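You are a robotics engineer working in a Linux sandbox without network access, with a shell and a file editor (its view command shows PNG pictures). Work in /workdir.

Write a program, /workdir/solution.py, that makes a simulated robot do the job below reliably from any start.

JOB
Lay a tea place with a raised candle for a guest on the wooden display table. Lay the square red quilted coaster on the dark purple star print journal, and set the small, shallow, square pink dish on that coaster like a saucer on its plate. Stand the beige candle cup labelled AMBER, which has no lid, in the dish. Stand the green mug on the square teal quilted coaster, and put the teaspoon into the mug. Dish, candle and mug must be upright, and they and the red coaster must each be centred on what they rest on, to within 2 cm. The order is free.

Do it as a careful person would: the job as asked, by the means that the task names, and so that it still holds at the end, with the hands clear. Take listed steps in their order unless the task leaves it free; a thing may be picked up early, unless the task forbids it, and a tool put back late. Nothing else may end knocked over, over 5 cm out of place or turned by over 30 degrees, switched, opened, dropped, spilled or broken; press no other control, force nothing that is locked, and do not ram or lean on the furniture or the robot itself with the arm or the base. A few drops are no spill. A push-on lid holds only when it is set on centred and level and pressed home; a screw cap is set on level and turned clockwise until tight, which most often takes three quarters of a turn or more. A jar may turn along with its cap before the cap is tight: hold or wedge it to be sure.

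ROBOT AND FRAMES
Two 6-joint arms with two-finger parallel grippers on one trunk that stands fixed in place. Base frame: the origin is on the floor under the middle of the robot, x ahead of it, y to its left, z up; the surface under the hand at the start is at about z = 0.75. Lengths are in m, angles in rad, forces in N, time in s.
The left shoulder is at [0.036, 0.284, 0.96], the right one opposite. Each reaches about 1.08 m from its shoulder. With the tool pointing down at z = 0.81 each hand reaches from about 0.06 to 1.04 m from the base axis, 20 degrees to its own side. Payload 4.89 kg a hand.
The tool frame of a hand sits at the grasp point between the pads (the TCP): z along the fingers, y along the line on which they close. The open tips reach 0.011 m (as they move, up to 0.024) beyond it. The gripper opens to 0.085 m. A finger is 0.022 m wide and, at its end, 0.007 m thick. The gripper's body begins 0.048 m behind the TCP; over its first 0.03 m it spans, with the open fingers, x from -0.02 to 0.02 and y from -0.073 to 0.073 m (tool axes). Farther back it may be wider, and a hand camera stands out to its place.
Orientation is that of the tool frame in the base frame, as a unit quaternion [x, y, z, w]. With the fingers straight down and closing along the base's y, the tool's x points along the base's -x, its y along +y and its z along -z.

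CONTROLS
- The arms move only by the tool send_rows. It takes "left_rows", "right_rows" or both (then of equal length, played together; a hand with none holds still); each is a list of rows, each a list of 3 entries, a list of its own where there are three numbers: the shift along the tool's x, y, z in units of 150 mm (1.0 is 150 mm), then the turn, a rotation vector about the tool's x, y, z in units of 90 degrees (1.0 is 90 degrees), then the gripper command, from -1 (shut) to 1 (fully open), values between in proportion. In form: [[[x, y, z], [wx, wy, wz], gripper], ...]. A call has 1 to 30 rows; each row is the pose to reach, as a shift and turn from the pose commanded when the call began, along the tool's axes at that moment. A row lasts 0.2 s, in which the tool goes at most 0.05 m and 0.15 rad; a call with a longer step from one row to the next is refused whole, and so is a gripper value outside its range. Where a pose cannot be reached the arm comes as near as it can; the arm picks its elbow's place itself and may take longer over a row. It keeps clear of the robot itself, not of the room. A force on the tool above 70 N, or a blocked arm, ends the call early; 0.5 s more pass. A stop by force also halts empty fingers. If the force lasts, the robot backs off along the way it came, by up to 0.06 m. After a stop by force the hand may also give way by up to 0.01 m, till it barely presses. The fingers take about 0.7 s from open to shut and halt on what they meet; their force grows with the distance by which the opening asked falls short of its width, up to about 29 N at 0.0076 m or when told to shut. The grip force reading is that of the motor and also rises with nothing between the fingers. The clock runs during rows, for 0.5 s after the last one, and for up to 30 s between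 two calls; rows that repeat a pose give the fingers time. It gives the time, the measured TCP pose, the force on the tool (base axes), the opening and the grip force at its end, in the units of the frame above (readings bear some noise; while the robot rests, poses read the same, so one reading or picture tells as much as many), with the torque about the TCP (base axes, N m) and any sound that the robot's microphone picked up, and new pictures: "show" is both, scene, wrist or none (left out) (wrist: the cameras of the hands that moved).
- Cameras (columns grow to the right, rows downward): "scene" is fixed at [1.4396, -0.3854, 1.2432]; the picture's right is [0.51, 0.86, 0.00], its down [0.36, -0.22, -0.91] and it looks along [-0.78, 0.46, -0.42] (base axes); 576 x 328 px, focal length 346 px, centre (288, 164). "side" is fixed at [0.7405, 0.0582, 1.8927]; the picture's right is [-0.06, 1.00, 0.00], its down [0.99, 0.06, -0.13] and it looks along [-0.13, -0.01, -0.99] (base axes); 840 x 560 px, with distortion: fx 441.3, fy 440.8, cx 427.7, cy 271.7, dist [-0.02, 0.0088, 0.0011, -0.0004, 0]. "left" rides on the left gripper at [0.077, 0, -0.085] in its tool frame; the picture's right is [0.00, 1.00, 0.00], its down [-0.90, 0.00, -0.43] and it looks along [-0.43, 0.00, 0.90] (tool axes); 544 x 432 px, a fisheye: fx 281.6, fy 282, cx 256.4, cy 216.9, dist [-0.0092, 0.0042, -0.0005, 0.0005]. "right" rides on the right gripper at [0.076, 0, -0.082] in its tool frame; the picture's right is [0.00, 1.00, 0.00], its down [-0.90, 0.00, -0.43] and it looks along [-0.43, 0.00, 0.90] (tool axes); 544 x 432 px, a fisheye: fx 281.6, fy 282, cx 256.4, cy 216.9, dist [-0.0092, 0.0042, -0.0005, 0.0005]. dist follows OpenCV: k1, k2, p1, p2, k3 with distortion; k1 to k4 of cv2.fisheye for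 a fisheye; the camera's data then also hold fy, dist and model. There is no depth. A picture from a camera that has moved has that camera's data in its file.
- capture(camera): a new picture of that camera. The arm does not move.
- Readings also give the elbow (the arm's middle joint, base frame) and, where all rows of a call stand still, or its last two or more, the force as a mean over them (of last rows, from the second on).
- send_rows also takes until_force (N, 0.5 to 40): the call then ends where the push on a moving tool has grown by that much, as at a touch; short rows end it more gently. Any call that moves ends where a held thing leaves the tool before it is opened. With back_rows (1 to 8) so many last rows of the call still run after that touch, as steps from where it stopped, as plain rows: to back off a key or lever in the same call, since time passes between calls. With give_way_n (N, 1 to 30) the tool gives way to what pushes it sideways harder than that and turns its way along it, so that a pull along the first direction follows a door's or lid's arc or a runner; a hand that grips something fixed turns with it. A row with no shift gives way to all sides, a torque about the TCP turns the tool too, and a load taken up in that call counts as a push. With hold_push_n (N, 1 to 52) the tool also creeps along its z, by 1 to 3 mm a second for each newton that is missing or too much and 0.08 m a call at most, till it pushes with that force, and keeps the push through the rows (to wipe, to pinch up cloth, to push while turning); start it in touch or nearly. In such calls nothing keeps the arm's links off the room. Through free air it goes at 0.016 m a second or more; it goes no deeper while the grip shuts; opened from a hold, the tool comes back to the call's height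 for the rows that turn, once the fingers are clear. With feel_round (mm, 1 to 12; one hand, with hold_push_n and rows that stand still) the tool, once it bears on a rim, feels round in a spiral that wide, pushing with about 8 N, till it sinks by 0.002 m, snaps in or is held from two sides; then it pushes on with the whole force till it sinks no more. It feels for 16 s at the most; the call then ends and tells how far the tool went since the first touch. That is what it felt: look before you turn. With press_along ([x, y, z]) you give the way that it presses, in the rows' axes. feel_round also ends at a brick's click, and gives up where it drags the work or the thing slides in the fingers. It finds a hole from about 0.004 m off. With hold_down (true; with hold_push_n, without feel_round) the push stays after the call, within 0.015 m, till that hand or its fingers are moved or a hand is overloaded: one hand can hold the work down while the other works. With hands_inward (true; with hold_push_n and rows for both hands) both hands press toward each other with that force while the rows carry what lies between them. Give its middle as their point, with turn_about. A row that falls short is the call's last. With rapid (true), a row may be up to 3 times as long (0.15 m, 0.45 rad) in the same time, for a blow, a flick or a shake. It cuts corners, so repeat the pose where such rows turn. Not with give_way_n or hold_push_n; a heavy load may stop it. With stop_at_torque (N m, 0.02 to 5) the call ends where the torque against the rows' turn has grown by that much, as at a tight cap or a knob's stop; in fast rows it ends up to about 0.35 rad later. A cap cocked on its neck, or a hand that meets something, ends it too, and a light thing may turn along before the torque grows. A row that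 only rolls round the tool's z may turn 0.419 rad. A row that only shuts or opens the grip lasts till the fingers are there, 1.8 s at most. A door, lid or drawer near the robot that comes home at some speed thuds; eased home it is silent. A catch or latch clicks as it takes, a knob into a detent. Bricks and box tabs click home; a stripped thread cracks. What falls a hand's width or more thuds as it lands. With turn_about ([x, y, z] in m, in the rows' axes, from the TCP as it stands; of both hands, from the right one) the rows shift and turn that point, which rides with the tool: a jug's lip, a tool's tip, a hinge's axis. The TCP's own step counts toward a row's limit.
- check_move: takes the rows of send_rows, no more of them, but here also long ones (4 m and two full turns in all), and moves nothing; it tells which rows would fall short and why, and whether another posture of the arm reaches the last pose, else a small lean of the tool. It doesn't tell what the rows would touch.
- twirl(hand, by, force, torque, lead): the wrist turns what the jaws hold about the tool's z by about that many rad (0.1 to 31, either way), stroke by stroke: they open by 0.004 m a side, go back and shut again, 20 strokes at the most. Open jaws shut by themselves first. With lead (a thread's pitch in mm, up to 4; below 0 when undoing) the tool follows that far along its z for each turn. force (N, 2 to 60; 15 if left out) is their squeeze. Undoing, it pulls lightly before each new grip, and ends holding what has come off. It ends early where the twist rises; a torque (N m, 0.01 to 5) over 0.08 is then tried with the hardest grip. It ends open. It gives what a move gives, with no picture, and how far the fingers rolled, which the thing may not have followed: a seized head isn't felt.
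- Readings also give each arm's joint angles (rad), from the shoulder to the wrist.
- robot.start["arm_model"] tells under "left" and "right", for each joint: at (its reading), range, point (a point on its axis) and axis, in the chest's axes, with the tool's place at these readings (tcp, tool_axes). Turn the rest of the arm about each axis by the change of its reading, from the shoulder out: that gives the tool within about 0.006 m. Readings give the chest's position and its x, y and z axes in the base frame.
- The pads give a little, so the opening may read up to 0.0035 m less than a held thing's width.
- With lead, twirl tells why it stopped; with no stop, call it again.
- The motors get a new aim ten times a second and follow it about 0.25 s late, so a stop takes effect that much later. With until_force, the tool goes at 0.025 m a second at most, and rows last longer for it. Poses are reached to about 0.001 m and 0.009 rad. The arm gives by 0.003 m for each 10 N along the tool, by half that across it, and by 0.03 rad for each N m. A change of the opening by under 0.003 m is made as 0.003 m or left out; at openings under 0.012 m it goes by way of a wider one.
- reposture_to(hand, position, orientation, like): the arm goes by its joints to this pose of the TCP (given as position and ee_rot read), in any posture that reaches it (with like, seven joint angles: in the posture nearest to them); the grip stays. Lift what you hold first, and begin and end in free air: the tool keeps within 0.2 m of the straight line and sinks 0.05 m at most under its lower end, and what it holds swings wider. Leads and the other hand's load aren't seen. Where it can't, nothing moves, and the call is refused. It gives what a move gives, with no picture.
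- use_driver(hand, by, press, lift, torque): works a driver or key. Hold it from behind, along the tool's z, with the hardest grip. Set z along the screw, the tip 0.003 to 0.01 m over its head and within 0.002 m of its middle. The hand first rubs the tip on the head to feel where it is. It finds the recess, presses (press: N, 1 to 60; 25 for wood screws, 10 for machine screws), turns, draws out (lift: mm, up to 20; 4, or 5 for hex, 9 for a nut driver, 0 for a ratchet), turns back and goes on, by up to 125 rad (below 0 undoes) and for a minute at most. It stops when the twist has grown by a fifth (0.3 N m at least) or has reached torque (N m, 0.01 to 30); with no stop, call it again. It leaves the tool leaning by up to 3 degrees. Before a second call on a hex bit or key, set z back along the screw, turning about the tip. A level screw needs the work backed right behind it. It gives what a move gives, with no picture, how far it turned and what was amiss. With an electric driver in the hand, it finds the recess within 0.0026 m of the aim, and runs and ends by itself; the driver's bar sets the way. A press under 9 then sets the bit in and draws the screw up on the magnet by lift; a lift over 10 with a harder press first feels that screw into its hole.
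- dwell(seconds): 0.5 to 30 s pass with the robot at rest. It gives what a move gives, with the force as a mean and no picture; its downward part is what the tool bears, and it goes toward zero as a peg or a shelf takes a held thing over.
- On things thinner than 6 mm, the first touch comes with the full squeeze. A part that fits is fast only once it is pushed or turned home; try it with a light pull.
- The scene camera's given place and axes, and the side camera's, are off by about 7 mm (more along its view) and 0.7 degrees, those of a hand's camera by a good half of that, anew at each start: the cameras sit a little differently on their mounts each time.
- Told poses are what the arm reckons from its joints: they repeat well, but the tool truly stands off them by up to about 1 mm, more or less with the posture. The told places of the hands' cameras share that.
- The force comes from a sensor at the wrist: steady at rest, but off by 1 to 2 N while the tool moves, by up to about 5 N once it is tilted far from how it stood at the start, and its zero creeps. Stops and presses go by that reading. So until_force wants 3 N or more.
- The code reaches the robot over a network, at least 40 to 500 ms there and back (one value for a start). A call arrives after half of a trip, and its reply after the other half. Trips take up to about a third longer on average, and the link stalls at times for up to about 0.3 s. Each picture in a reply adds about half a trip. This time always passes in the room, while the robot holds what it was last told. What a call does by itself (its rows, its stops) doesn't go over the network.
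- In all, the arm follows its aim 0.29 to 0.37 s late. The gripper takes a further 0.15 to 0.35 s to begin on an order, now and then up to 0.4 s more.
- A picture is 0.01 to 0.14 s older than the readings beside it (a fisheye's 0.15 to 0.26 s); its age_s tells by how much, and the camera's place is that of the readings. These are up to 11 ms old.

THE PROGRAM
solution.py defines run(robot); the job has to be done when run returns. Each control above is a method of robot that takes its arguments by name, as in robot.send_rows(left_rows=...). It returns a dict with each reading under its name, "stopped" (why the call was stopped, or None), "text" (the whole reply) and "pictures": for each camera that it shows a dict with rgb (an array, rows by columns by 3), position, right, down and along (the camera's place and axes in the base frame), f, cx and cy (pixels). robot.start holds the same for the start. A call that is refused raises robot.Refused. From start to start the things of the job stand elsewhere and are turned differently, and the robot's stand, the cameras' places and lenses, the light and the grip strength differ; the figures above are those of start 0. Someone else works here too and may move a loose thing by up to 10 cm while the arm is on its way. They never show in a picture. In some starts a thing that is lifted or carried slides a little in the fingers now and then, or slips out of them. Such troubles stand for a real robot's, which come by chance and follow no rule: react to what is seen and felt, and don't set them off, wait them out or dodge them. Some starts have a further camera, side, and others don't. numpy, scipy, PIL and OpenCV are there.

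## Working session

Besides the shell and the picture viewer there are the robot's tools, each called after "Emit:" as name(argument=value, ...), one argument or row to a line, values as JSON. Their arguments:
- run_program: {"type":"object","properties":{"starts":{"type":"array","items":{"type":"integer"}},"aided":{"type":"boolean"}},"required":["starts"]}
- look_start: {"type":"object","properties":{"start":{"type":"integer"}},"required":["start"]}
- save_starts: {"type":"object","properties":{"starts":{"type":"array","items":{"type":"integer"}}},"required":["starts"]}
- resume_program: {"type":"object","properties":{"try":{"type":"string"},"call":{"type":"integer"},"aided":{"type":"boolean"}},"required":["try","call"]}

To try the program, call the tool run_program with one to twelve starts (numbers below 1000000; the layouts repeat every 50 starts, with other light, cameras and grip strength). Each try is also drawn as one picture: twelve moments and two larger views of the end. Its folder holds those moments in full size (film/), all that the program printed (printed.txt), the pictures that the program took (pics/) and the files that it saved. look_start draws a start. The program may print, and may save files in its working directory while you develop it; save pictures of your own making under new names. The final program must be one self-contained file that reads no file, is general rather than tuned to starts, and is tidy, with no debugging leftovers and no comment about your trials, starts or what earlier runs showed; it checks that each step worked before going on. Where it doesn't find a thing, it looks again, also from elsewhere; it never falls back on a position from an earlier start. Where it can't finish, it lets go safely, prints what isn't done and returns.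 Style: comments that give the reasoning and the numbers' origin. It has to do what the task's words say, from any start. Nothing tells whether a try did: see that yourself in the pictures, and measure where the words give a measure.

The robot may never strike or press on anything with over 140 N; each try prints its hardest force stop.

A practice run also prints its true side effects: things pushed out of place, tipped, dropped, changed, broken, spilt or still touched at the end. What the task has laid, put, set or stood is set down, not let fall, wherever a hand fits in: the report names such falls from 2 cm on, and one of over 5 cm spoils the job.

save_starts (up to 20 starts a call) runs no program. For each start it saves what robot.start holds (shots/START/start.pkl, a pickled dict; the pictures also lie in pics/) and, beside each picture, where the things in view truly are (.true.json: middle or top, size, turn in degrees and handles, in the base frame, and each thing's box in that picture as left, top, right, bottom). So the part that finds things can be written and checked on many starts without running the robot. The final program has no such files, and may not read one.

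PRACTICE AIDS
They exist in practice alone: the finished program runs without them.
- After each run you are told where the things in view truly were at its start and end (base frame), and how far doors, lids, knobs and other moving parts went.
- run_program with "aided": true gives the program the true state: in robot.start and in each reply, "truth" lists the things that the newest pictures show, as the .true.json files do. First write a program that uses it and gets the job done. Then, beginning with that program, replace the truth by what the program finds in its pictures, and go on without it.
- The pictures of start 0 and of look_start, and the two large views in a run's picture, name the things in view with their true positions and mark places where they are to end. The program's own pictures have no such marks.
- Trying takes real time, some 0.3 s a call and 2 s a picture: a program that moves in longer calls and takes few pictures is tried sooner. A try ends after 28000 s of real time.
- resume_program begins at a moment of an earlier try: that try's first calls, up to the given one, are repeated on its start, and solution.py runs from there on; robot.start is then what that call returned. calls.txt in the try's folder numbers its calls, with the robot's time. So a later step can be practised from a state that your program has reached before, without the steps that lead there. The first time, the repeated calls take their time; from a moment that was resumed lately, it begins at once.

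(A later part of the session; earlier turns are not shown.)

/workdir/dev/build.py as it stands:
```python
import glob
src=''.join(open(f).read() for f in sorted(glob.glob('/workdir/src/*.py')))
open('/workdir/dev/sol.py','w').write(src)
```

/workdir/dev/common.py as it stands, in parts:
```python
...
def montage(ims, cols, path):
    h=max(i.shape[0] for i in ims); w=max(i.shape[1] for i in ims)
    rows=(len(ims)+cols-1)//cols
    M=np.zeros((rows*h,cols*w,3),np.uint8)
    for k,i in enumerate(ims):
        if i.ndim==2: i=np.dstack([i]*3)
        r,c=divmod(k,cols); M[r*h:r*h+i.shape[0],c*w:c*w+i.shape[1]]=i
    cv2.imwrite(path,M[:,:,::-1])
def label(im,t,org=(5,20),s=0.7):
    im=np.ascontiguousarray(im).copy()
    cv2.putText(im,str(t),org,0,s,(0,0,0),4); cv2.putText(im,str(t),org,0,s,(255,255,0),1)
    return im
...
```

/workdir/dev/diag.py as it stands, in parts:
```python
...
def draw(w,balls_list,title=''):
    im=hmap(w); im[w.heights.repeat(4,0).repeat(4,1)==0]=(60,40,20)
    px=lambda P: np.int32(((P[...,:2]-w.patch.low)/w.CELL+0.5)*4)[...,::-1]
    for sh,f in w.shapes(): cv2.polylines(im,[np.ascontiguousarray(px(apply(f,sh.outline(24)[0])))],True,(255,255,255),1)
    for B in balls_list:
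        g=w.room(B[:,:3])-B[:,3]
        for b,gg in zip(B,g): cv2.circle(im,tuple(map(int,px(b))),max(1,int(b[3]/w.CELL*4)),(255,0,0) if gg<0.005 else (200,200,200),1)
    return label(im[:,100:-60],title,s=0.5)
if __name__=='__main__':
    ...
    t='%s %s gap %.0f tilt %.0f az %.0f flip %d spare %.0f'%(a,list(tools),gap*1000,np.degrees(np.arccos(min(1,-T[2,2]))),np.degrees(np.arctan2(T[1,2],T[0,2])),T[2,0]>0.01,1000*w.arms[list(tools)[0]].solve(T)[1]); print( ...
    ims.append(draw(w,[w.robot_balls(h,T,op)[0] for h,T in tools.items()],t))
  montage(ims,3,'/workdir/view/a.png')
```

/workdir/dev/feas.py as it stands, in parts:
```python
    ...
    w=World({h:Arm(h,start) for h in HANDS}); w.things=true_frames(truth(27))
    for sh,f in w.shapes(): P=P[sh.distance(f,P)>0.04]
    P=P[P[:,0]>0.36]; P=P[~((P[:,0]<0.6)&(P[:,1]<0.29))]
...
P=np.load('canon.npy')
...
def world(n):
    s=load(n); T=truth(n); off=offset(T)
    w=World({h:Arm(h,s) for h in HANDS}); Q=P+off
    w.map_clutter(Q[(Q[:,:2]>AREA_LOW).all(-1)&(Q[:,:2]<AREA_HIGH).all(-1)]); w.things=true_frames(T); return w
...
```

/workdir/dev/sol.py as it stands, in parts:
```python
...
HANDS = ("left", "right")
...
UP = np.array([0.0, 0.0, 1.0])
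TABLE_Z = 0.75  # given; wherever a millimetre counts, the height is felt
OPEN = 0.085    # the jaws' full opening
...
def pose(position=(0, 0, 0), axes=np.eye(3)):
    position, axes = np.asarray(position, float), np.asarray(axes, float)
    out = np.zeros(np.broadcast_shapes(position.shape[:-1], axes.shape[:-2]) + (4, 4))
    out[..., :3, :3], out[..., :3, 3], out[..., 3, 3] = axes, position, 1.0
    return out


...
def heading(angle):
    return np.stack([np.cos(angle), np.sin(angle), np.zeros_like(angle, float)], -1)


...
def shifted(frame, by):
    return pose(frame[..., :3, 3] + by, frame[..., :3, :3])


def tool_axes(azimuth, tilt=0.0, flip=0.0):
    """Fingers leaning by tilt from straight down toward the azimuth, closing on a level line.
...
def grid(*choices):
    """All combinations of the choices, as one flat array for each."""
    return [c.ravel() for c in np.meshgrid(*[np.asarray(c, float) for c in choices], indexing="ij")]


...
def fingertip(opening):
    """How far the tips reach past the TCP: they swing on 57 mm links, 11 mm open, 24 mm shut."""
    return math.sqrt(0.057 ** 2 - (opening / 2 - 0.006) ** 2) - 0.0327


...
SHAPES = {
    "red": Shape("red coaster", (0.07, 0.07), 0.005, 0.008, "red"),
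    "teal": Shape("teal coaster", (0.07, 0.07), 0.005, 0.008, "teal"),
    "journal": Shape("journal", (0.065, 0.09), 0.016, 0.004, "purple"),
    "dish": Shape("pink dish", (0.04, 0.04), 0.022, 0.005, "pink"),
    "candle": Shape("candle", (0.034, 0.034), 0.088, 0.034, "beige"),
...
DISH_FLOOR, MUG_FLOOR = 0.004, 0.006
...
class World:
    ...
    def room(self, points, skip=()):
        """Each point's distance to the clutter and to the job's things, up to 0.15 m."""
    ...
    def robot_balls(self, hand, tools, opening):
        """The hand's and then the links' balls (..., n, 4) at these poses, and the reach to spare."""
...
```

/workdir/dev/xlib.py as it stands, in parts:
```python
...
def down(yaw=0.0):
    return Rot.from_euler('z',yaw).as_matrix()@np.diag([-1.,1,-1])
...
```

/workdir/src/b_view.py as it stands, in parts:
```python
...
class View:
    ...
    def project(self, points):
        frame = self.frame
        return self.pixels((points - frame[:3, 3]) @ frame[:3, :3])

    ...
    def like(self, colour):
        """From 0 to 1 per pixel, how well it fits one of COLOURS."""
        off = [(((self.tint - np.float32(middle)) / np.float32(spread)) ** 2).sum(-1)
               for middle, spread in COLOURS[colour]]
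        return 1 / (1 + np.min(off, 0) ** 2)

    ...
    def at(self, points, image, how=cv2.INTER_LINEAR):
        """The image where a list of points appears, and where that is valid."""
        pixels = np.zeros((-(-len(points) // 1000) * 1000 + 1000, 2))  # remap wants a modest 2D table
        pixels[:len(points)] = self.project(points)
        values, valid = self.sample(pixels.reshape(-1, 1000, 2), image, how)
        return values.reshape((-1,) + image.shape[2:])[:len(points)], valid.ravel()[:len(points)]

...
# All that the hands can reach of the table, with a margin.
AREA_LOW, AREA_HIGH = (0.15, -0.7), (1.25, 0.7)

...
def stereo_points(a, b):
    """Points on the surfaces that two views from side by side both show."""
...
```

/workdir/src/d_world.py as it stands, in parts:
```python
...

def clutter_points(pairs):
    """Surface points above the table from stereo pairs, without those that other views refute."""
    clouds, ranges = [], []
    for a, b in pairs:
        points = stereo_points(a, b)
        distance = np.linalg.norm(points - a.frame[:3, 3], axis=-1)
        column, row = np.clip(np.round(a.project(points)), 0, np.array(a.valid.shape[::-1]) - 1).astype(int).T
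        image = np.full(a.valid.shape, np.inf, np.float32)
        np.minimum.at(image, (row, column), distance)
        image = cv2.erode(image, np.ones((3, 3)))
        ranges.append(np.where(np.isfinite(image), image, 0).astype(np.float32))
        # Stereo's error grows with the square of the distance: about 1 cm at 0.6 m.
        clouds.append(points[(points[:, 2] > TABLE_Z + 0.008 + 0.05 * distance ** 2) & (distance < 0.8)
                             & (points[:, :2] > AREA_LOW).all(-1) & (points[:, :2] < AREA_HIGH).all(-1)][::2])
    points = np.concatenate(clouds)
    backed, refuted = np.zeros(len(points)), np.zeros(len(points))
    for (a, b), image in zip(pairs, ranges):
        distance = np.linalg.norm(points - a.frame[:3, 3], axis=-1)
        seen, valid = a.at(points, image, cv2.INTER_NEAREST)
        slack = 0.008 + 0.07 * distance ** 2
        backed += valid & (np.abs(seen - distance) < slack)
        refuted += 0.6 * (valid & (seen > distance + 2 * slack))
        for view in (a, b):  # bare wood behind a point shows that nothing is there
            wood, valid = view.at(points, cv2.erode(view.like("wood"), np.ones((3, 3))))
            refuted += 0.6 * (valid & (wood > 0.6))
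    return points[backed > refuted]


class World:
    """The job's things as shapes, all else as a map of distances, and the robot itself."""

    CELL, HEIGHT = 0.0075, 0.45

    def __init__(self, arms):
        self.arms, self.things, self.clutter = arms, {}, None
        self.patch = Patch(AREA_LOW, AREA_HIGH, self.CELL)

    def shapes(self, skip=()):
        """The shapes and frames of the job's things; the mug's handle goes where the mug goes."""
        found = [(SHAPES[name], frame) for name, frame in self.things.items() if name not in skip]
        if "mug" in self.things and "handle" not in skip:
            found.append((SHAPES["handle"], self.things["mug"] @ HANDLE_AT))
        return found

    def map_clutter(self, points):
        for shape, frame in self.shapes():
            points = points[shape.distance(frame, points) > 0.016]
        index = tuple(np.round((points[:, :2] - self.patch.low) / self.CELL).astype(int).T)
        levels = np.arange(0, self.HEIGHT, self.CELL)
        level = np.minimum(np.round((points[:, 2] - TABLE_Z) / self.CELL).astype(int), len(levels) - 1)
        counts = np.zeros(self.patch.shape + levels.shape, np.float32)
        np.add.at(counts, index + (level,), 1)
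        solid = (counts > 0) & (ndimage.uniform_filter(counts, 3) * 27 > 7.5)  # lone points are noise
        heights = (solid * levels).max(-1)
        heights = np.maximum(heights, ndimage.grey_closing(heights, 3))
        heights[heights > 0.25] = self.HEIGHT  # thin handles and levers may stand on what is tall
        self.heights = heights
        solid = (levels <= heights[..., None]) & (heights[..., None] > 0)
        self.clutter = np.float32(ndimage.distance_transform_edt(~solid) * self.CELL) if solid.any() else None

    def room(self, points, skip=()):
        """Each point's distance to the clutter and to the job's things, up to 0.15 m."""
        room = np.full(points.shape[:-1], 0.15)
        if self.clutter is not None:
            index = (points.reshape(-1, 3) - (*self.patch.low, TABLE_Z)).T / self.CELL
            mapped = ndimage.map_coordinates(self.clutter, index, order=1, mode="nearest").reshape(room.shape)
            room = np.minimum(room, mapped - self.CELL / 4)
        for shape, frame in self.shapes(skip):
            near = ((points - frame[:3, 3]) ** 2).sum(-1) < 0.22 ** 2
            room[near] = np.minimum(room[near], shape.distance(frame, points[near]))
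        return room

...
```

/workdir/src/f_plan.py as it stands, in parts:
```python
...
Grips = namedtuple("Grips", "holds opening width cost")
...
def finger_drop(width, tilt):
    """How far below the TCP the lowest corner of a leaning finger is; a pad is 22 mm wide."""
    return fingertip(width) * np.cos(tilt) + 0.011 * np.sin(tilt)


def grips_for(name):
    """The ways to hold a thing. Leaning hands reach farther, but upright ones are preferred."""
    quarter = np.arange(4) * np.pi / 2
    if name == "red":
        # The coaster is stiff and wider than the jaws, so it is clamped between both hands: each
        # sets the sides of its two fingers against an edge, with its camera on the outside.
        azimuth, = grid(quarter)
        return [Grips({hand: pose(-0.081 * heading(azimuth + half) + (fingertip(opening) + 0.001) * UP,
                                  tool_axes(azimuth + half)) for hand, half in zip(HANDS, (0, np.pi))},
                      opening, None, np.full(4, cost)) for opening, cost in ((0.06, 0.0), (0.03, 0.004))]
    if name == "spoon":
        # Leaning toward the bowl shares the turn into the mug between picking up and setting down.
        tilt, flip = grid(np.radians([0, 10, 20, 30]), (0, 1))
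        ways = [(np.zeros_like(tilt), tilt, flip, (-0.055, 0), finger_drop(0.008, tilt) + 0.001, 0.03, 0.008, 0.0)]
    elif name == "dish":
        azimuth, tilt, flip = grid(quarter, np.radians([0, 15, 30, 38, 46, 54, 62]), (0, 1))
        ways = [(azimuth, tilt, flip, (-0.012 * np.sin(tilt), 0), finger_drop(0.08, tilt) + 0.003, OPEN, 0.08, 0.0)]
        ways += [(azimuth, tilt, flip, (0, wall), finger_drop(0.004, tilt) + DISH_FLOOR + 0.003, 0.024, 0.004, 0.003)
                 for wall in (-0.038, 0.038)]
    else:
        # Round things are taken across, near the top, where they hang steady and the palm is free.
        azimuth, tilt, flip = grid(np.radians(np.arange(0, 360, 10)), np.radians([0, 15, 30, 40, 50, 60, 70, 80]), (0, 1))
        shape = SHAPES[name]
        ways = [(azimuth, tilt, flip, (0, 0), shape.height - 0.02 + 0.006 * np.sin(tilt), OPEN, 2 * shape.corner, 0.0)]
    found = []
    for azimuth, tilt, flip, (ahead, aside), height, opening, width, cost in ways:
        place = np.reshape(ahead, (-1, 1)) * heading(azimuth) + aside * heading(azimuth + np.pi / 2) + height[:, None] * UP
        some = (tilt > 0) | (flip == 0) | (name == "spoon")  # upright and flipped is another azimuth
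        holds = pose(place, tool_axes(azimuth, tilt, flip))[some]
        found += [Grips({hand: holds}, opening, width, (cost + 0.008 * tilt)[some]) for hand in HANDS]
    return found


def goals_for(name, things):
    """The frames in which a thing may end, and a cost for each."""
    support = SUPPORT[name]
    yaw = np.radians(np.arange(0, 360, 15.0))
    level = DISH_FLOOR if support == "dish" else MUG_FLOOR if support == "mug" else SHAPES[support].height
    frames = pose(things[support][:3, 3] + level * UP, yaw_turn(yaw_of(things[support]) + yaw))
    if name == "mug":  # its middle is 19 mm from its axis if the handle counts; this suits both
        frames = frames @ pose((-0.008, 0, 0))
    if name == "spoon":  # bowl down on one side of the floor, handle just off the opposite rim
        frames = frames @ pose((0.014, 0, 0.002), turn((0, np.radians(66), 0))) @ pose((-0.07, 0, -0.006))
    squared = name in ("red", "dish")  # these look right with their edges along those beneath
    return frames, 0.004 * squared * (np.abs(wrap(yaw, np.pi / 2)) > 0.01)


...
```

View /workdir/view/a.png

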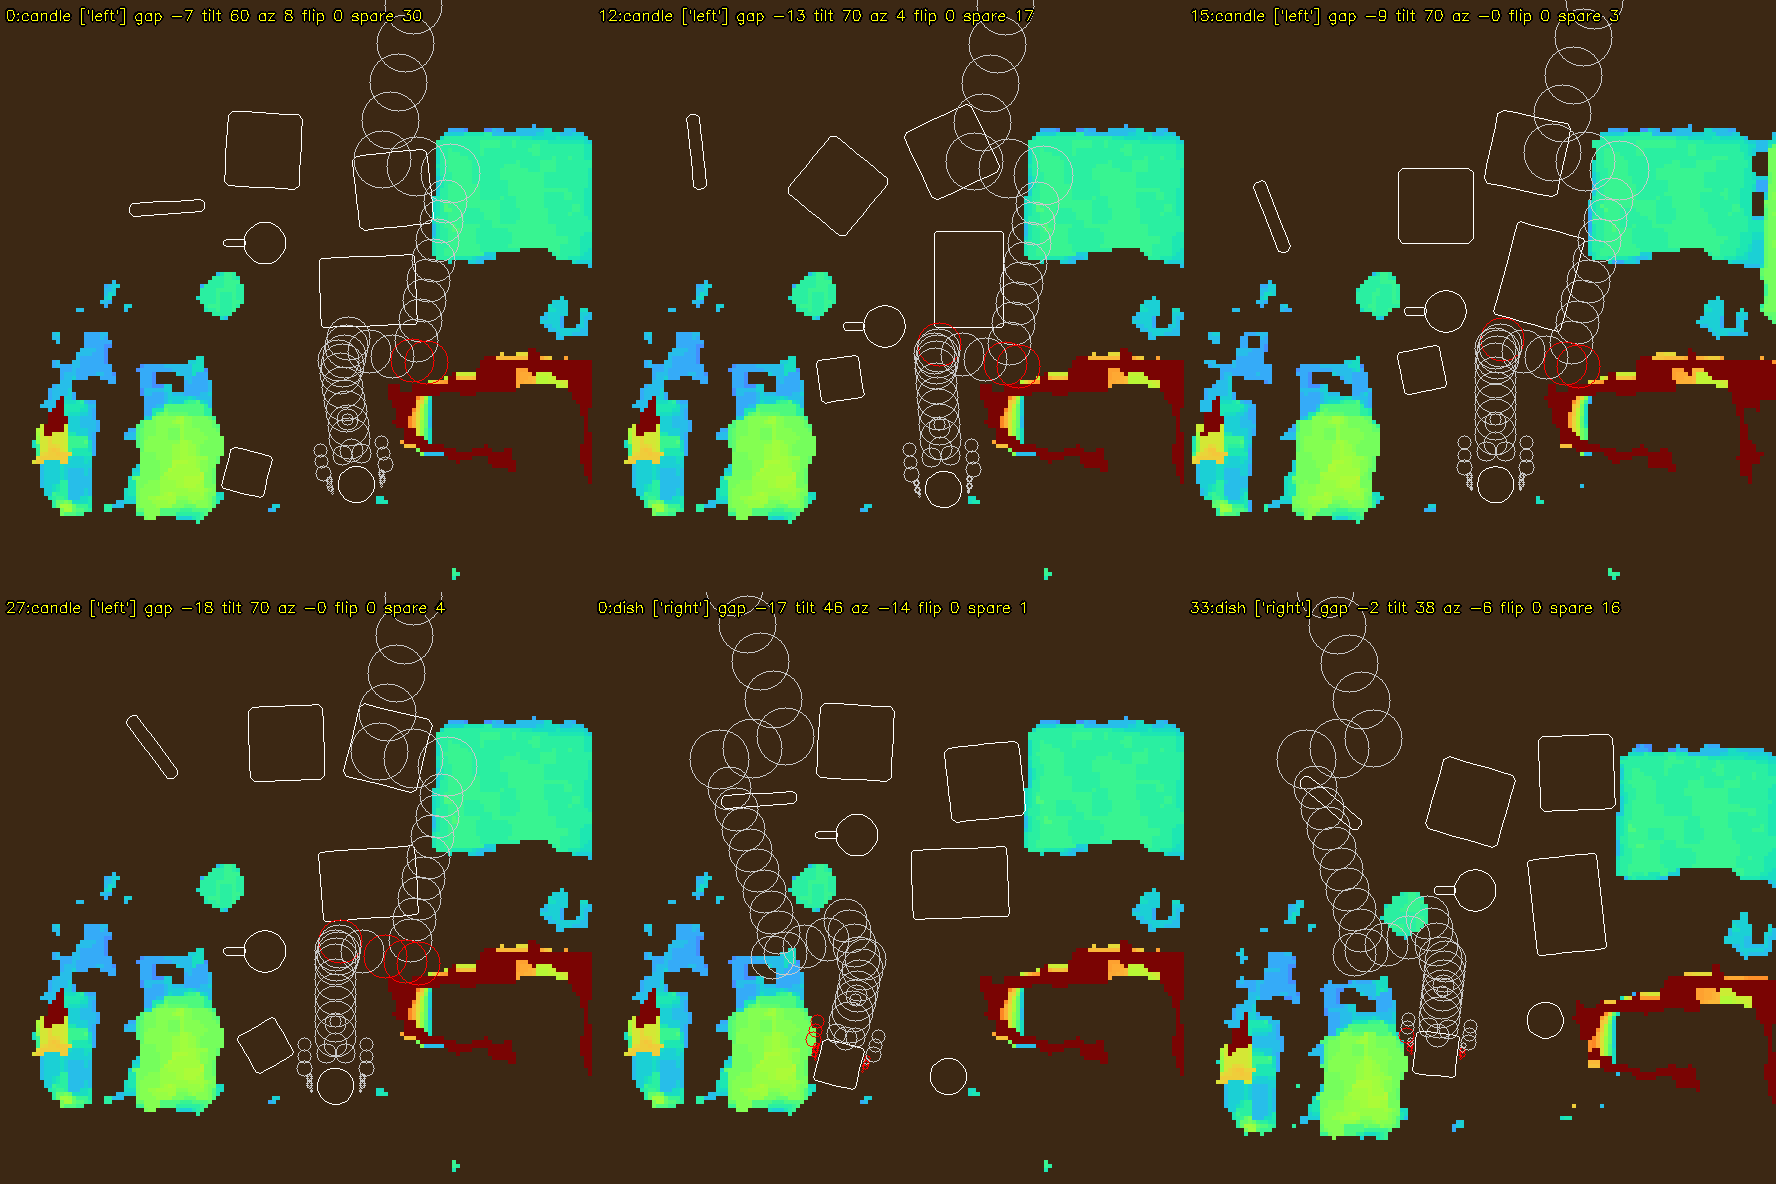

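```bash
cd /workdir/dev; cat > slices.py <<'E'
from feas import *
ims=[]
for lo,hi in ((0.01,0.05),(0.05,0.1),(0.1,0.15),(0.15,0.2),(0.2,0.28),(0.28,0.5)):
    Q=P[(P[:,2]>0.75+lo)&(P[:,2]<0.75+hi)]
    H,_,_=np.histogram2d(Q[:,0],Q[:,1],[np.arange(0.75,1.15,0.002),np.arange(-0.25,0.45,0.002)])
    im=np.dstack([np.uint8(np.clip(H*50,0,255))]*3); im=cv2.resize(im,None,fx=2,fy=2,interpolation=0)
    for x in np.arange(0.75,1.15,0.05):
        for y in np.arange(-0.25,0.45,0.05): cv2.circle(im,(int(round((y+0.25)*1000)),int(round((x-0.75)*1000))),2 if round(x*100)%10==0 and round(y*100)%10==0 else 1,(255,0,0),-1)
    ims.append(label(im,f'{lo}-{hi}  origin x.75 y-.25',s=0.5))
montage(ims,2,'/workdir/view/a.png')
w=world(0); a=w.arms['left']; print(a.offsets,a.upper,a.fore,a.tool,a.wrist,a.limits)
E
python3 slices.py
```

```text
[np.float64(-0.13803822999999998), np.float64(-0.006969579999999962), np.float64(-0.13399703)] 0.42501215177552276 0.39196793021404364 0.24205889 0.10004361765837588 [[-2.96706  2.96706]
 [-1.65806  1.95477]
 [ 0.03491  2.86234]
 [-1.15192  4.76475]
 [-2.96706  2.96706]
 [-3.05433  3.05433]]
```

View /workdir/view/a.png

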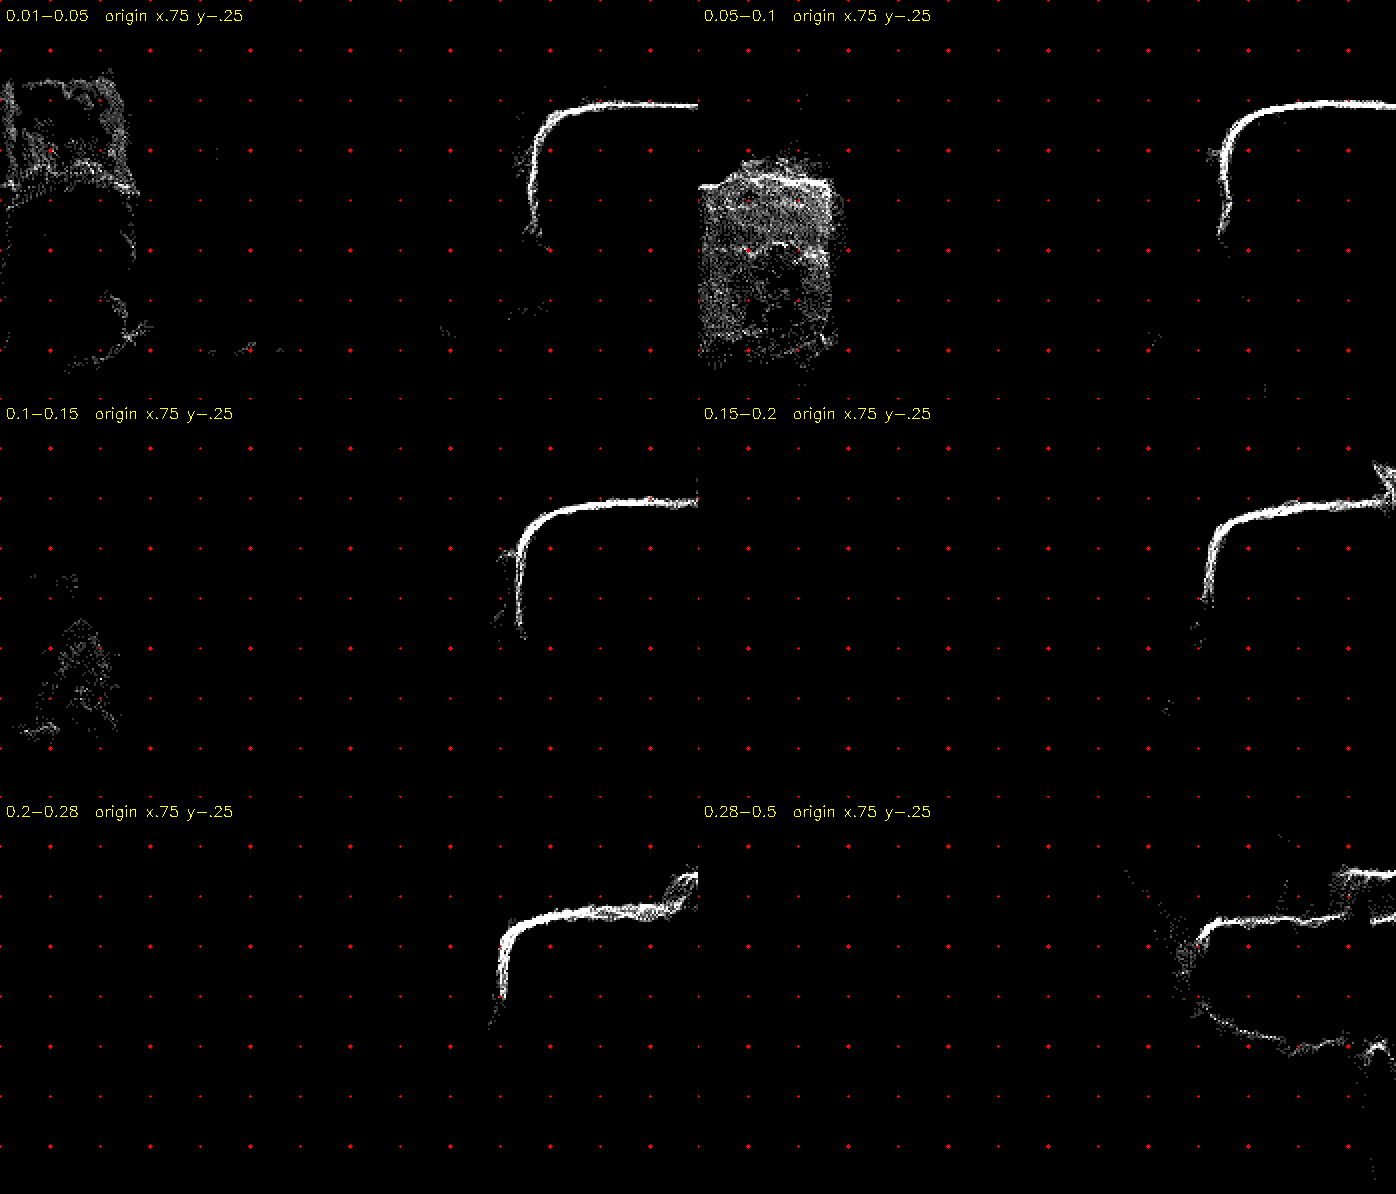

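```bash
cd /workdir/src; python3 - <<'E'
s=open('d_world.py').read()
a=s.index('def clutter_points'); b=s.index('class World')
s=s[:a]+'''def clutter_points(pairs):
    """Surface points above the table (x, y, z, area seen), without those that other views refute."""
    clouds, ranges = [], []
    for a, b in pairs:
        points = stereo_points(a, b)
        distance = np.linalg.norm(points - a.frame[:3, 3], axis=-1)
        column, row = np.clip(np.round(a.project(points)), 0, np.array(a.valid.shape[::-1]) - 1).astype(int).T
        image = np.full(a.valid.shape, np.inf, np.float32)
        np.minimum.at(image, (row, column), distance)
        image = cv2.erode(image, np.ones((3, 3)))
        ranges.append(np.where(np.isfinite(image), image, 0).astype(np.float32))
        # Stereo's error grows with the square of the distance: about 1 cm at 0.6 m.
        keep = ((points[:, 2] > TABLE_Z + 0.008 + 0.05 * distance ** 2) & (distance < 0.8)
                & (points[:, :2] > AREA_LOW).all(-1) & (points[:, :2] < AREA_HIGH).all(-1))
        clouds.append(np.column_stack([points, 2 * (np.minimum(distance, 0.5) / a.focal[0]) ** 2])[keep][::2])
    cloud = np.concatenate(clouds)
    points, backed, refuted = cloud[:, :3], np.zeros(len(cloud)), np.zeros(len(cloud))
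    for (a, b), image in zip(pairs, ranges):
        distance = np.linalg.norm(points - a.frame[:3, 3], axis=-1)
        seen, valid = a.at(points, image, cv2.INTER_NEAREST)
        slack = 0.008 + 0.07 * distance ** 2
        backed += valid & (np.abs(seen - distance) < slack)
        refuted += 0.6 * (valid & (seen > distance + 2 * slack))
        for view in (a, b):  # bare wood behind a point shows that nothing is there
            wood, valid = view.at(points, cv2.erode(view.like("wood"), np.ones((3, 3))))
            refuted += 0.6 * (valid & (wood > 0.6))
    return cloud[backed > refuted]


'''+s[b:]
a=s.index('    def map_clutter'); b=s.index('    def room')
s=s[:a]+'''    def map_clutter(self, cloud):
        """Turn surface points into a map of distances. Whatever lies under a surface is solid."""
        for shape, frame in self.shapes():
            cloud = cloud[shape.distance(frame, cloud[:, :3]) > 0.016]
        levels = np.arange(0, self.HEIGHT, self.CELL)
        index = np.round((cloud[:, :3] - (*self.patch.low, TABLE_Z)) / self.CELL).astype(int)
        area = np.zeros(self.patch.shape + levels.shape, np.float32)
        np.add.at(area, tuple(np.minimum(index, np.array(area.shape) - 1).T), cloud[:, 3] / self.CELL ** 2)
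        # A true surface fills its cells about once over; stray points are thin or lie beside it.
        near = ndimage.gaussian_filter(area, 0.6)
        solid = (ndimage.uniform_filter(area, 3) > 0.1) & (near > 0.4 * ndimage.maximum_filter(near, 5))
        heights = (solid * levels).max(-1)
        heights = np.maximum(heights, ndimage.grey_closing(heights, 3))
        heights[heights > 0.25] = self.HEIGHT  # thin handles and levers may stand on what is tall
        self.heights = heights
        solid = (levels <= heights[..., None]) & (heights[..., None] > 0)
        self.clutter = np.float32(ndimage.distance_transform_edt(~solid) * self.CELL) if solid.any() else None

'''+s[b:]
s=s.replace("CELL, HEIGHT = 0.0075, 0.45","CELL, HEIGHT = 0.005, 0.42").replace("mapped - self.CELL / 4","mapped")
open('d_world.py','w').write(s)
s=open('b_view.py').read()
s=s.replace("AREA_LOW, AREA_HIGH = (0.15, -0.7), (1.25, 0.7)","AREA_LOW, AREA_HIGH = (0.18, -0.62), (1.2, 0.66)")
open('b_view.py','w').write(s)
E
cd ../dev; python3 build.py; python3 mapview.py ../runs/007_start27/survey.pkl 27
```

```text
2.4997029304504395
8567
4.486422777175903
```

View /workdir/view/b.png

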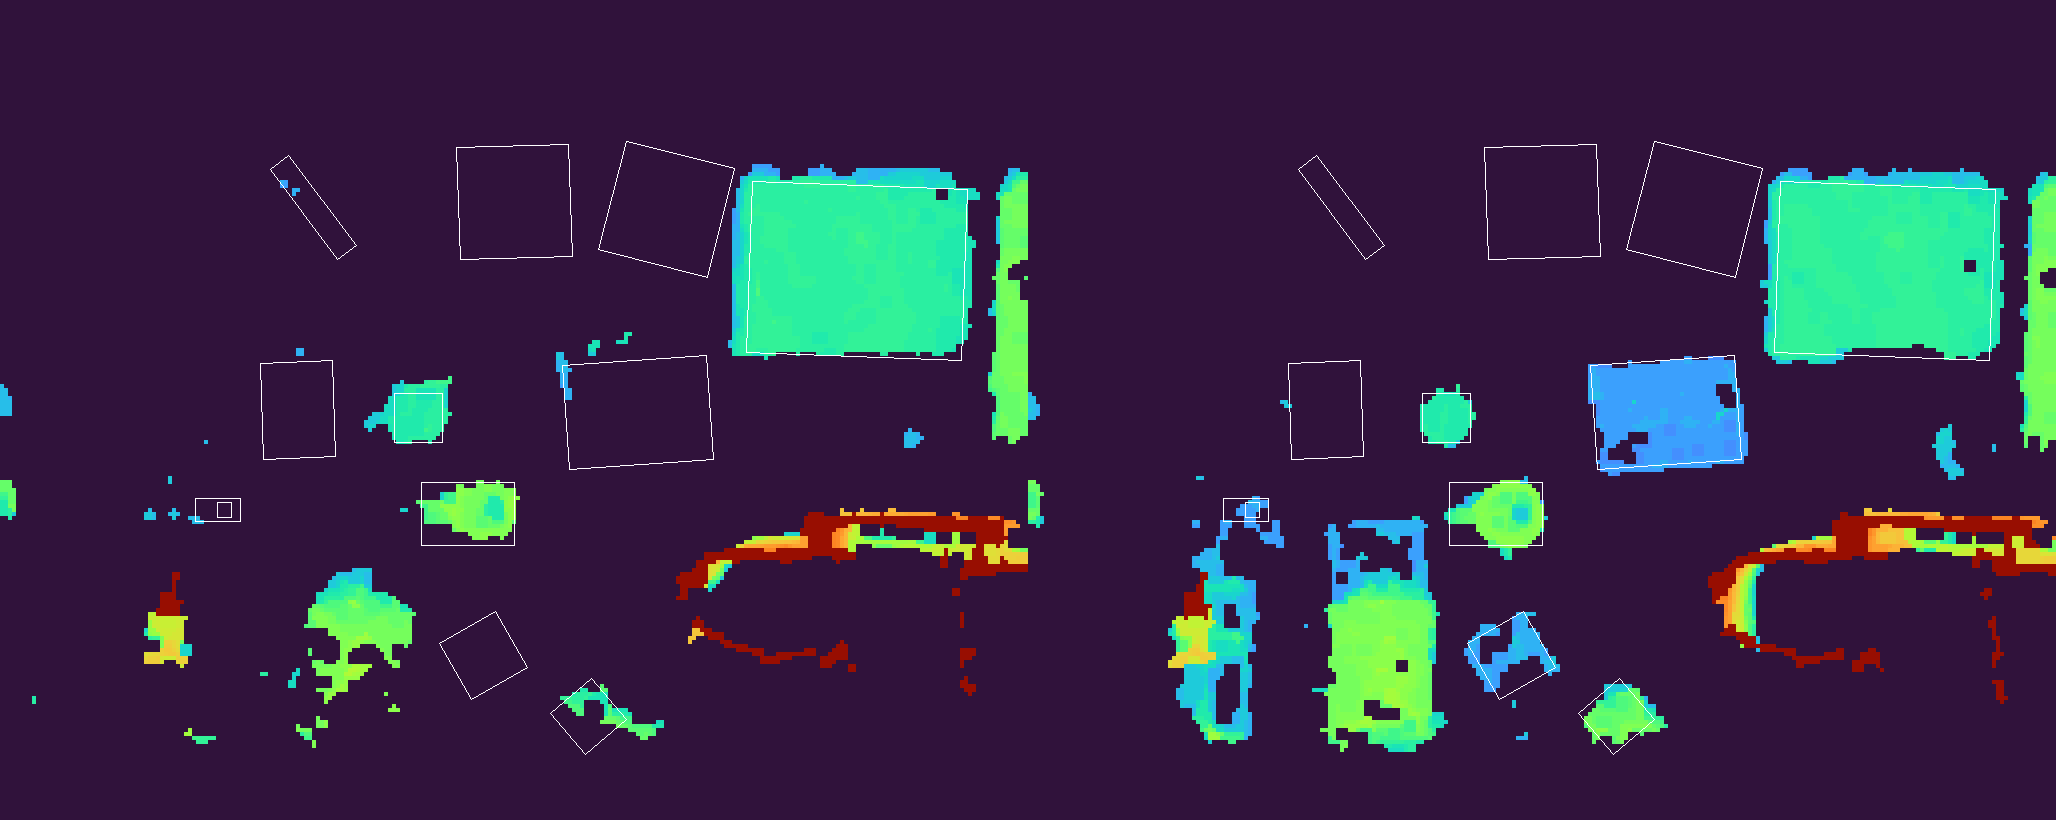

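```bash
cd /workdir/src; python3 - <<'E'
s=open('f_plan.py').read()
a=s.index('def grips_for'); b=s.index('def goals_for')
s=s[:a]+'''def grips_for(name):
    """The ways to hold a thing. Leaning hands and shallow grips reach farther, at a cost."""
    quarter = np.arange(4) * np.pi / 2
    if name == "red":
        # The coaster is stiff and wider than the jaws, so it is clamped between both hands: each
        # sets the sides of its two fingers against an edge, with its camera on the outside.
        return [Grips({hand: pose(-0.081 * heading(quarter + half) + (fingertip(opening) + 0.001) * UP,
                                  tool_axes(quarter + half)) for hand, half in zip(HANDS, (0, np.pi))},
                      opening, None, np.full(4, cost)) for opening, cost in ((0.06, 0.0), (0.03, 0.004))]
    # Each way: the TCP ahead of the thing's middle, beside it and over its foot; opening; width; cost.
    if name == "spoon":
        # Leaning toward the bowl shares the turn into the mug between picking up and setting down.
        azimuth, tilt, flip = grid([0], np.radians([0, 10, 20, 30]), (0, 1))
        ways = [(-0.055, 0, finger_drop(0.008, tilt) + 0.001, 0.03, 0.008, 0.0)]
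    elif name == "dish":  # across it, with 2.5 mm of play a side, or by one wall
        azimuth, tilt, flip, back = grid(quarter, np.radians([0, 15, 30, 38, 44, 50, 55]), (0, 1), (0.008, 0.025))
        ways = [(-back * np.sin(tilt) ** 0.5, 0, finger_drop(0.08, tilt) + 0.003, OPEN, 0.08, 0.2 * back)]
        ways += [(-back * np.sin(tilt) ** 0.5, wall, finger_drop(0.004, tilt) + DISH_FLOOR + 0.003, 0.024, 0.004,
                  0.003 + 0.2 * back) for wall in (-0.038, 0.038)]
    else:  # round things across, near the top, where they hang steady and the palm is free
        azimuth, tilt, flip, back = grid(np.radians(np.arange(0, 360, 6)),
                                         np.radians([0, 15, 30, 40, 48, 55, 61, 67, 73]), (0, 1), (0, 0.009))
        ways = [(-back * np.sin(tilt), 0, SHAPES[name].height - 0.02 + 0.006 * np.sin(tilt), OPEN,
                 2 * SHAPES[name].corner, 0.5 * back)]
    found = []
    for ahead, aside, height, opening, width, cost in ways:
        place = np.reshape(ahead, (-1, 1)) * heading(azimuth) + aside * heading(azimuth + np.pi / 2) + height[:, None] * UP
        holds = pose(place, tool_axes(azimuth, tilt, flip))
        some = np.unique(holds.round(5) + 0.0, axis=0, return_index=True)[1]
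        found += [Grips({hand: holds[some]}, opening, width, (cost + 0.008 * tilt)[some]) for hand in HANDS]
    return found


'''+s[b:]
open('f_plan.py','w').write(s)
E
cd ../dev; python3 build.py; rm canon.npy; sed -i 's/P=P\[sh.distance(f,P)>0.04\]/P=P[sh.distance(f,P[:,:3])>0.03]/; s/Q=P+off/Q=P+np.append(off,0)/' feas.py; python3 feas.py 27;  export OMP_NUM_THREADS=1; (python3 feas.py 0 3 7 11 12 14 15 19 20 > f1.txt & python3 feas.py 22 23 25 31 33 36 38 39 > f2.txt; wait); cat f1.txt f2.txt
```

```text
27 red: b g24 t 0  w60  dish: r g11 t30  w80  candle: l g-4 t67  w68  mug: r g29 t 0  w78  spoon: r g32 t 0  w 8  3s
 0 red: b g 2 t 0  w60  dish: l g14 t44  w 4  candle: l g 7 t55f w68  mug: r g29 t 0  w78  spoon: r g32 t 0  w 8  3s
 3 red: b g 2 t 0  w60  dish: r g11 t15f w80  candle: l g29 t48  w68  mug: l g28 t 0  w78  spoon: r g32 t 0  w 8  4s
 7 red: b g24 t 0  w30  dish: l g12 t 0  w 4  candle: l g25 t48f w68  mug: r g26 t 0  w78  spoon: r g30 t 0  w 8  3s
11 red: b g-4 t 0  w60  dish: r g14 t44  w 4  candle: l g27 t 0  w68  mug: l g28 t 0  w78  spoon: l g28 t 0  w 8  3s
12 red: b g24 t 0  w30  dish: r g10 t 0  w80  candle: l g-1 t61f w68  mug: l g29 t 0  w78  spoon: l g26 t 0  w 8  3s
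14 red: b g22 t 0  w60  dish: r g13 t30  w 4  candle: l g26 t48  w68  mug: r g29 t 0  w78  spoon: r g31 t 0  w 8  3s
15 red: b g22 t 0  w60  dish: r g10 t 0  w80  candle: l g 5 t67  w68  mug: l g28 t 0  w78  spoon: r g32 t 0  w 8  3s
19 red: b g-5 t 0  w30  dish: r g10 t 0  w80  candle: r g28 t30  w68  mug: l g29 t 0  w78  spoon: r g32 t 0  w 8  3s
20 red: b g22 t 0  w60  dish: r g10 t 0  w80  candle: l g16 t55  w68  mug: r g29 t 0  w78  spoon: r g28 t 0  w 8  3s
22 red: b g17 t 0  w60  dish: r g10 t 0  w80  candle: l g16 t55f w68  mug: l g28 t 0  w78  spoon: r g32 t 0  w 8  3s
23 red: b g20 t 0  w60  dish: r g13 t15  w 4  candle: l g13 t48  w68  mug: l g28 t 0  w78  spoon: l g26 t 0  w 8  3s
25 red: b g17 t 0  w60  dish: r g10 t 0  w80  candle: l g11 t48f w68  mug: l g28 t 0  w78  spoon: l g26 t 0  w 8  3s
31 red: b g 4 t 0  w60  dish: r g11 t15  w80  candle: l g26 t55f w68  mug: r g29 t 0  w78  spoon: r g31 t 0  w 8  3s
33 red: b g12 t 0  w60  dish: r g14 t38  w 4  candle: l g25 t15  w68  mug: l g28 t 0  w78  spoon: r g32 t 0  w 8  3s
36 red: NONE            dish: l g13 t15  w 4  candle: l g37 t30  w68  mug: r g26 t 0  w78  spoon: l g28 t 0  w 8  3s
38 red: b g-4 t 0  w30  dish: r g10 t 0  w80  candle: l g27 t30f w68  mug: r g29 t 0  w78  spoon: r g29 t 0  w 8  3s
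39 red: b g21 t 0  w30  dish: r g13 t30f w 4  candle: l g35 t15f w68  mug: l g28 t 0  w78  spoon: l g-1 t 0  w 8  3s
```

```bash
cd /workdir/dev; python3 - <<'E'
s=open('diag.py').read()
s=s.replace("    ims.append(draw(","""    for h,T_ in tools.items():
      for lift in (0,HOVER):
        B,sp=w.robot_balls(h,shifted(T_,lift*UP),op); g=w.room(B[:,:3],(name,))-B[:,3]; k=np.argsort(g)[:3]; print('   ',h,lift,'spare %.0f'%(sp*1000),[(int(i),int(g[i]*1000),B[i].round(2).tolist()) for i in k], 'table %.0f'%(1000*(B[:,2]-B[:,3]-0.75)[B[:,3]>0.01].min()))
    ims.append(draw(""")
s=s.replace("im[:,100:-60]","im[80:,250:-150]")
open('diag.py','w').write(s)
E
python3 diag.py 27:candle 12:candle 0:red 3:red 11:red 19:red 36:red 38:red 31:red
```

```text
27:candle ['left'] gap 0 tilt 61 az 10 flip 0 spare 2 [1.073 0.113] 40.0
    left 0 spare 2 [(44, 0, [0.84, 0.24, 0.86, 0.04]), (43, 19, [0.84, 0.21, 0.86, 0.04]), (47, 27, [0.79, 0.09, 0.83, 0.04])] table 29
    left 0.07 spare 8 [(44, 0, [0.84, 0.24, 0.93, 0.04]), (43, 19, [0.84, 0.21, 0.93, 0.04]), (42, 45, [0.8, 0.22, 0.93, 0.04])] table 99
12:candle ['left'] gap 0 tilt 61 az 12 flip 1 spare 18 [1.064 0.143] 174.0
    left 0 spare 18 [(44, 0, [0.83, 0.26, 0.86, 0.04]), (47, 3, [0.78, 0.11, 0.83, 0.04]), (48, 6, [0.8, 0.11, 0.86, 0.04])] table 38
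    left 0.07 spare 21 [(44, 0, [0.83, 0.26, 0.93, 0.04]), (43, 15, [0.83, 0.23, 0.93, 0.04]), (47, 29, [0.78, 0.11, 0.9, 0.04])] table 108
0:red ['left', 'right'] gap 2 tilt 0 az 0 flip 0 spare 87 [0.502 0.221] 6.0
    left 0 spare 87 [(18, 32, [0.42, 0.26, 0.8, 0.02]), (19, 33, [0.42, 0.26, 0.82, 0.01]), (20, 41, [0.42, 0.27, 0.85, 0.01])] table 32
    left 0.07 spare 98 [(14, 58, [0.42, 0.25, 0.84, 0.01]), (16, 59, [0.41, 0.25, 0.84, 0.01]), (11, 61, [0.43, 0.25, 0.82, 0.0])] table 102
    right 0 spare 90 [(7, 16, [0.58, 0.28, 0.8, 0.02]), (8, 19, [0.58, 0.28, 0.82, 0.01]), (5, 26, [0.58, 0.27, 0.76, 0.01])] table 32
    right 0.07 spare 82 [(5, 43, [0.58, 0.27, 0.84, 0.01]), (2, 43, [0.59, 0.26, 0.82, 0.0]), (3, 44, [0.57, 0.27, 0.84, 0.01])] table 102
3:red ['left', 'right'] gap 2 tilt 0 az 0 flip 0 spare 96 [0.461 0.165] 5.0
    left 0 spare 96 [(25, 33, [0.45, 0.32, 0.87, 0.02]), (18, 42, [0.48, 0.25, 0.8, 0.02]), (16, 45, [0.48, 0.25, 0.76, 0.01])] table 32
    left 0.07 spare 106 [(13, 54, [0.47, 0.25, 0.82, 0.0]), (2, 57, [0.43, 0.25, 0.82, 0.0]), (16, 57, [0.48, 0.25, 0.84, 0.01])] table 102
    right 0 spare 225 [(13, 1, [0.45, 0.08, 0.75, 0.0]), (2, 4, [0.49, 0.08, 0.75, 0.0]), (16, 5, [0.45, 0.08, 0.76, 0.01])] table 32
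    right 0.07 spare 233 [(13, 66, [0.45, 0.08, 0.82, 0.0]), (2, 66, [0.49, 0.08, 0.82, 0.0]), (12, 67, [0.45, 0.08, 0.82, 0.0])] table 102
11:red ['left', 'right'] gap -3 tilt 0 az 0 flip 0 spare 95 [0.425 0.1  ] 5.0
    left 0 spare 95 [(25, 39, [0.41, 0.26, 0.87, 0.02]), (18, 57, [0.45, 0.18, 0.8, 0.02]), (16, 60, [0.44, 0.19, 0.76, 0.01])] table 32
    left 0.07 spare 106 [(13, 68, [0.44, 0.19, 0.82, 0.0]), (16, 71, [0.44, 0.19, 0.84, 0.01]), (2, 73, [0.4, 0.19, 0.82, 0.0])] table 102
    right 0 spare 179 [(13, -2, [0.41, 0.01, 0.75, 0.0]), (16, 3, [0.41, 0.01, 0.76, 0.01]), (12, 4, [0.41, 0.02, 0.75, 0.0])] table 32
    right 0.07 spare 187 [(13, 66, [0.41, 0.01, 0.82, 0.0]), (12, 66, [0.41, 0.02, 0.82, 0.0]), (2, 66, [0.45, 0.01, 0.82, 0.0])] table 102
19:red ['left', 'right'] gap -5 tilt 0 az 0 flip 0 spare 5 [0.315 0.254] -68.0
    left 0 spare 5 [(7, 64, [0.26, 0.18, 0.8, 0.02]), (3, 70, [0.26, 0.19, 0.76, 0.01]), (5, 70, [0.25, 0.19, 0.76, 0.01])] table 32
    left 0.07 spare 25 [(34, 92, [-0.08, 0.46, 1.36, 0.06]), (33, 92, [-0.1, 0.39, 1.36, 0.06]), (31, 94, [-0.1, 0.32, 1.29, 0.06])] table 102
    right 0 spare 92 [(7, 7, [0.37, 0.33, 0.8, 0.02]), (16, 14, [0.41, 0.25, 0.76, 0.01]), (13, 16, [0.41, 0.26, 0.75, 0.0])] table 32
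    right 0.07 spare 92 [(2, 38, [0.38, 0.32, 0.82, 0.0]), (5, 39, [0.38, 0.32, 0.84, 0.01]), (1, 41, [0.38, 0.32, 0.82, 0.0])] table 102
36:red ['left', 'right'] gap -8 tilt 0 az 0 flip 0 spare 0 [0.339 0.297] -66.0
    left 0 spare 0 [(7, 55, [0.28, 0.22, 0.8, 0.02]), (5, 59, [0.28, 0.23, 0.76, 0.01]), (3, 59, [0.28, 0.23, 0.76, 0.01])] table 32
    left 0.07 spare 21 [(34, 92, [-0.1, 0.43, 1.35, 0.06]), (33, 92, [-0.11, 0.36, 1.35, 0.06]), (31, 94, [-0.09, 0.3, 1.28, 0.06])] table 102
    right 0 spare 86 [(7, 20, [0.39, 0.37, 0.8, 0.02]), (8, 26, [0.39, 0.38, 0.82, 0.01]), (6, 32, [0.4, 0.37, 0.78, 0.01])] table 32
    right 0.07 spare 86 [(2, 47, [0.41, 0.36, 0.82, 0.0]), (5, 47, [0.4, 0.37, 0.84, 0.01]), (1, 50, [0.4, 0.36, 0.82, 0.0])] table 102
38:red ['left', 'right'] gap -4 tilt 0 az 0 flip 0 spare 55 [0.416 0.211] 107.0
    left 0 spare 55 [(18, -4, [0.42, 0.3, 0.8, 0.02]), (16, -1, [0.41, 0.3, 0.76, 0.01]), (17, -1, [0.41, 0.3, 0.78, 0.01])] table 32
    left 0.07 spare 69 [(13, 13, [0.41, 0.3, 0.82, 0.0]), (12, 18, [0.41, 0.29, 0.82, 0.0]), (16, 20, [0.41, 0.3, 0.84, 0.01])] table 102
    right 0 spare 240 [(16, 34, [0.42, 0.12, 0.76, 0.01]), (13, 35, [0.42, 0.12, 0.75, 0.0]), (17, 39, [0.42, 0.12, 0.78, 0.01])] table 32
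    right 0.07 spare 243 [(13, 75, [0.42, 0.12, 0.82, 0.0]), (12, 79, [0.42, 0.13, 0.82, 0.0]), (16, 82, [0.42, 0.12, 0.84, 0.01])] table 102
31:red ['left', 'right'] gap 6 tilt 0 az 0 flip 0 spare 90 [0.45 0.15] -79.0
    left 0 spare 90 [(18, 5, [0.46, 0.24, 0.8, 0.02]), (16, 9, [0.46, 0.24, 0.76, 0.01]), (17, 9, [0.46, 0.24, 0.78, 0.01])] table 32
    left 0.07 spare 101 [(13, 21, [0.45, 0.24, 0.82, 0.0]), (16, 26, [0.46, 0.24, 0.84, 0.01]), (2, 27, [0.41, 0.23, 0.82, 0.0])] table 102
    right 0 spare 217 [(16, 36, [0.44, 0.06, 0.76, 0.01]), (13, 36, [0.45, 0.06, 0.75, 0.0]), (17, 41, [0.44, 0.06, 0.78, 0.01])] table 32
    right 0.07 spare 225 [(13, 76, [0.45, 0.06, 0.82, 0.0]), (2, 80, [0.49, 0.07, 0.82, 0.0]), (12, 80, [0.45, 0.07, 0.82, 0.0])] table 102
```

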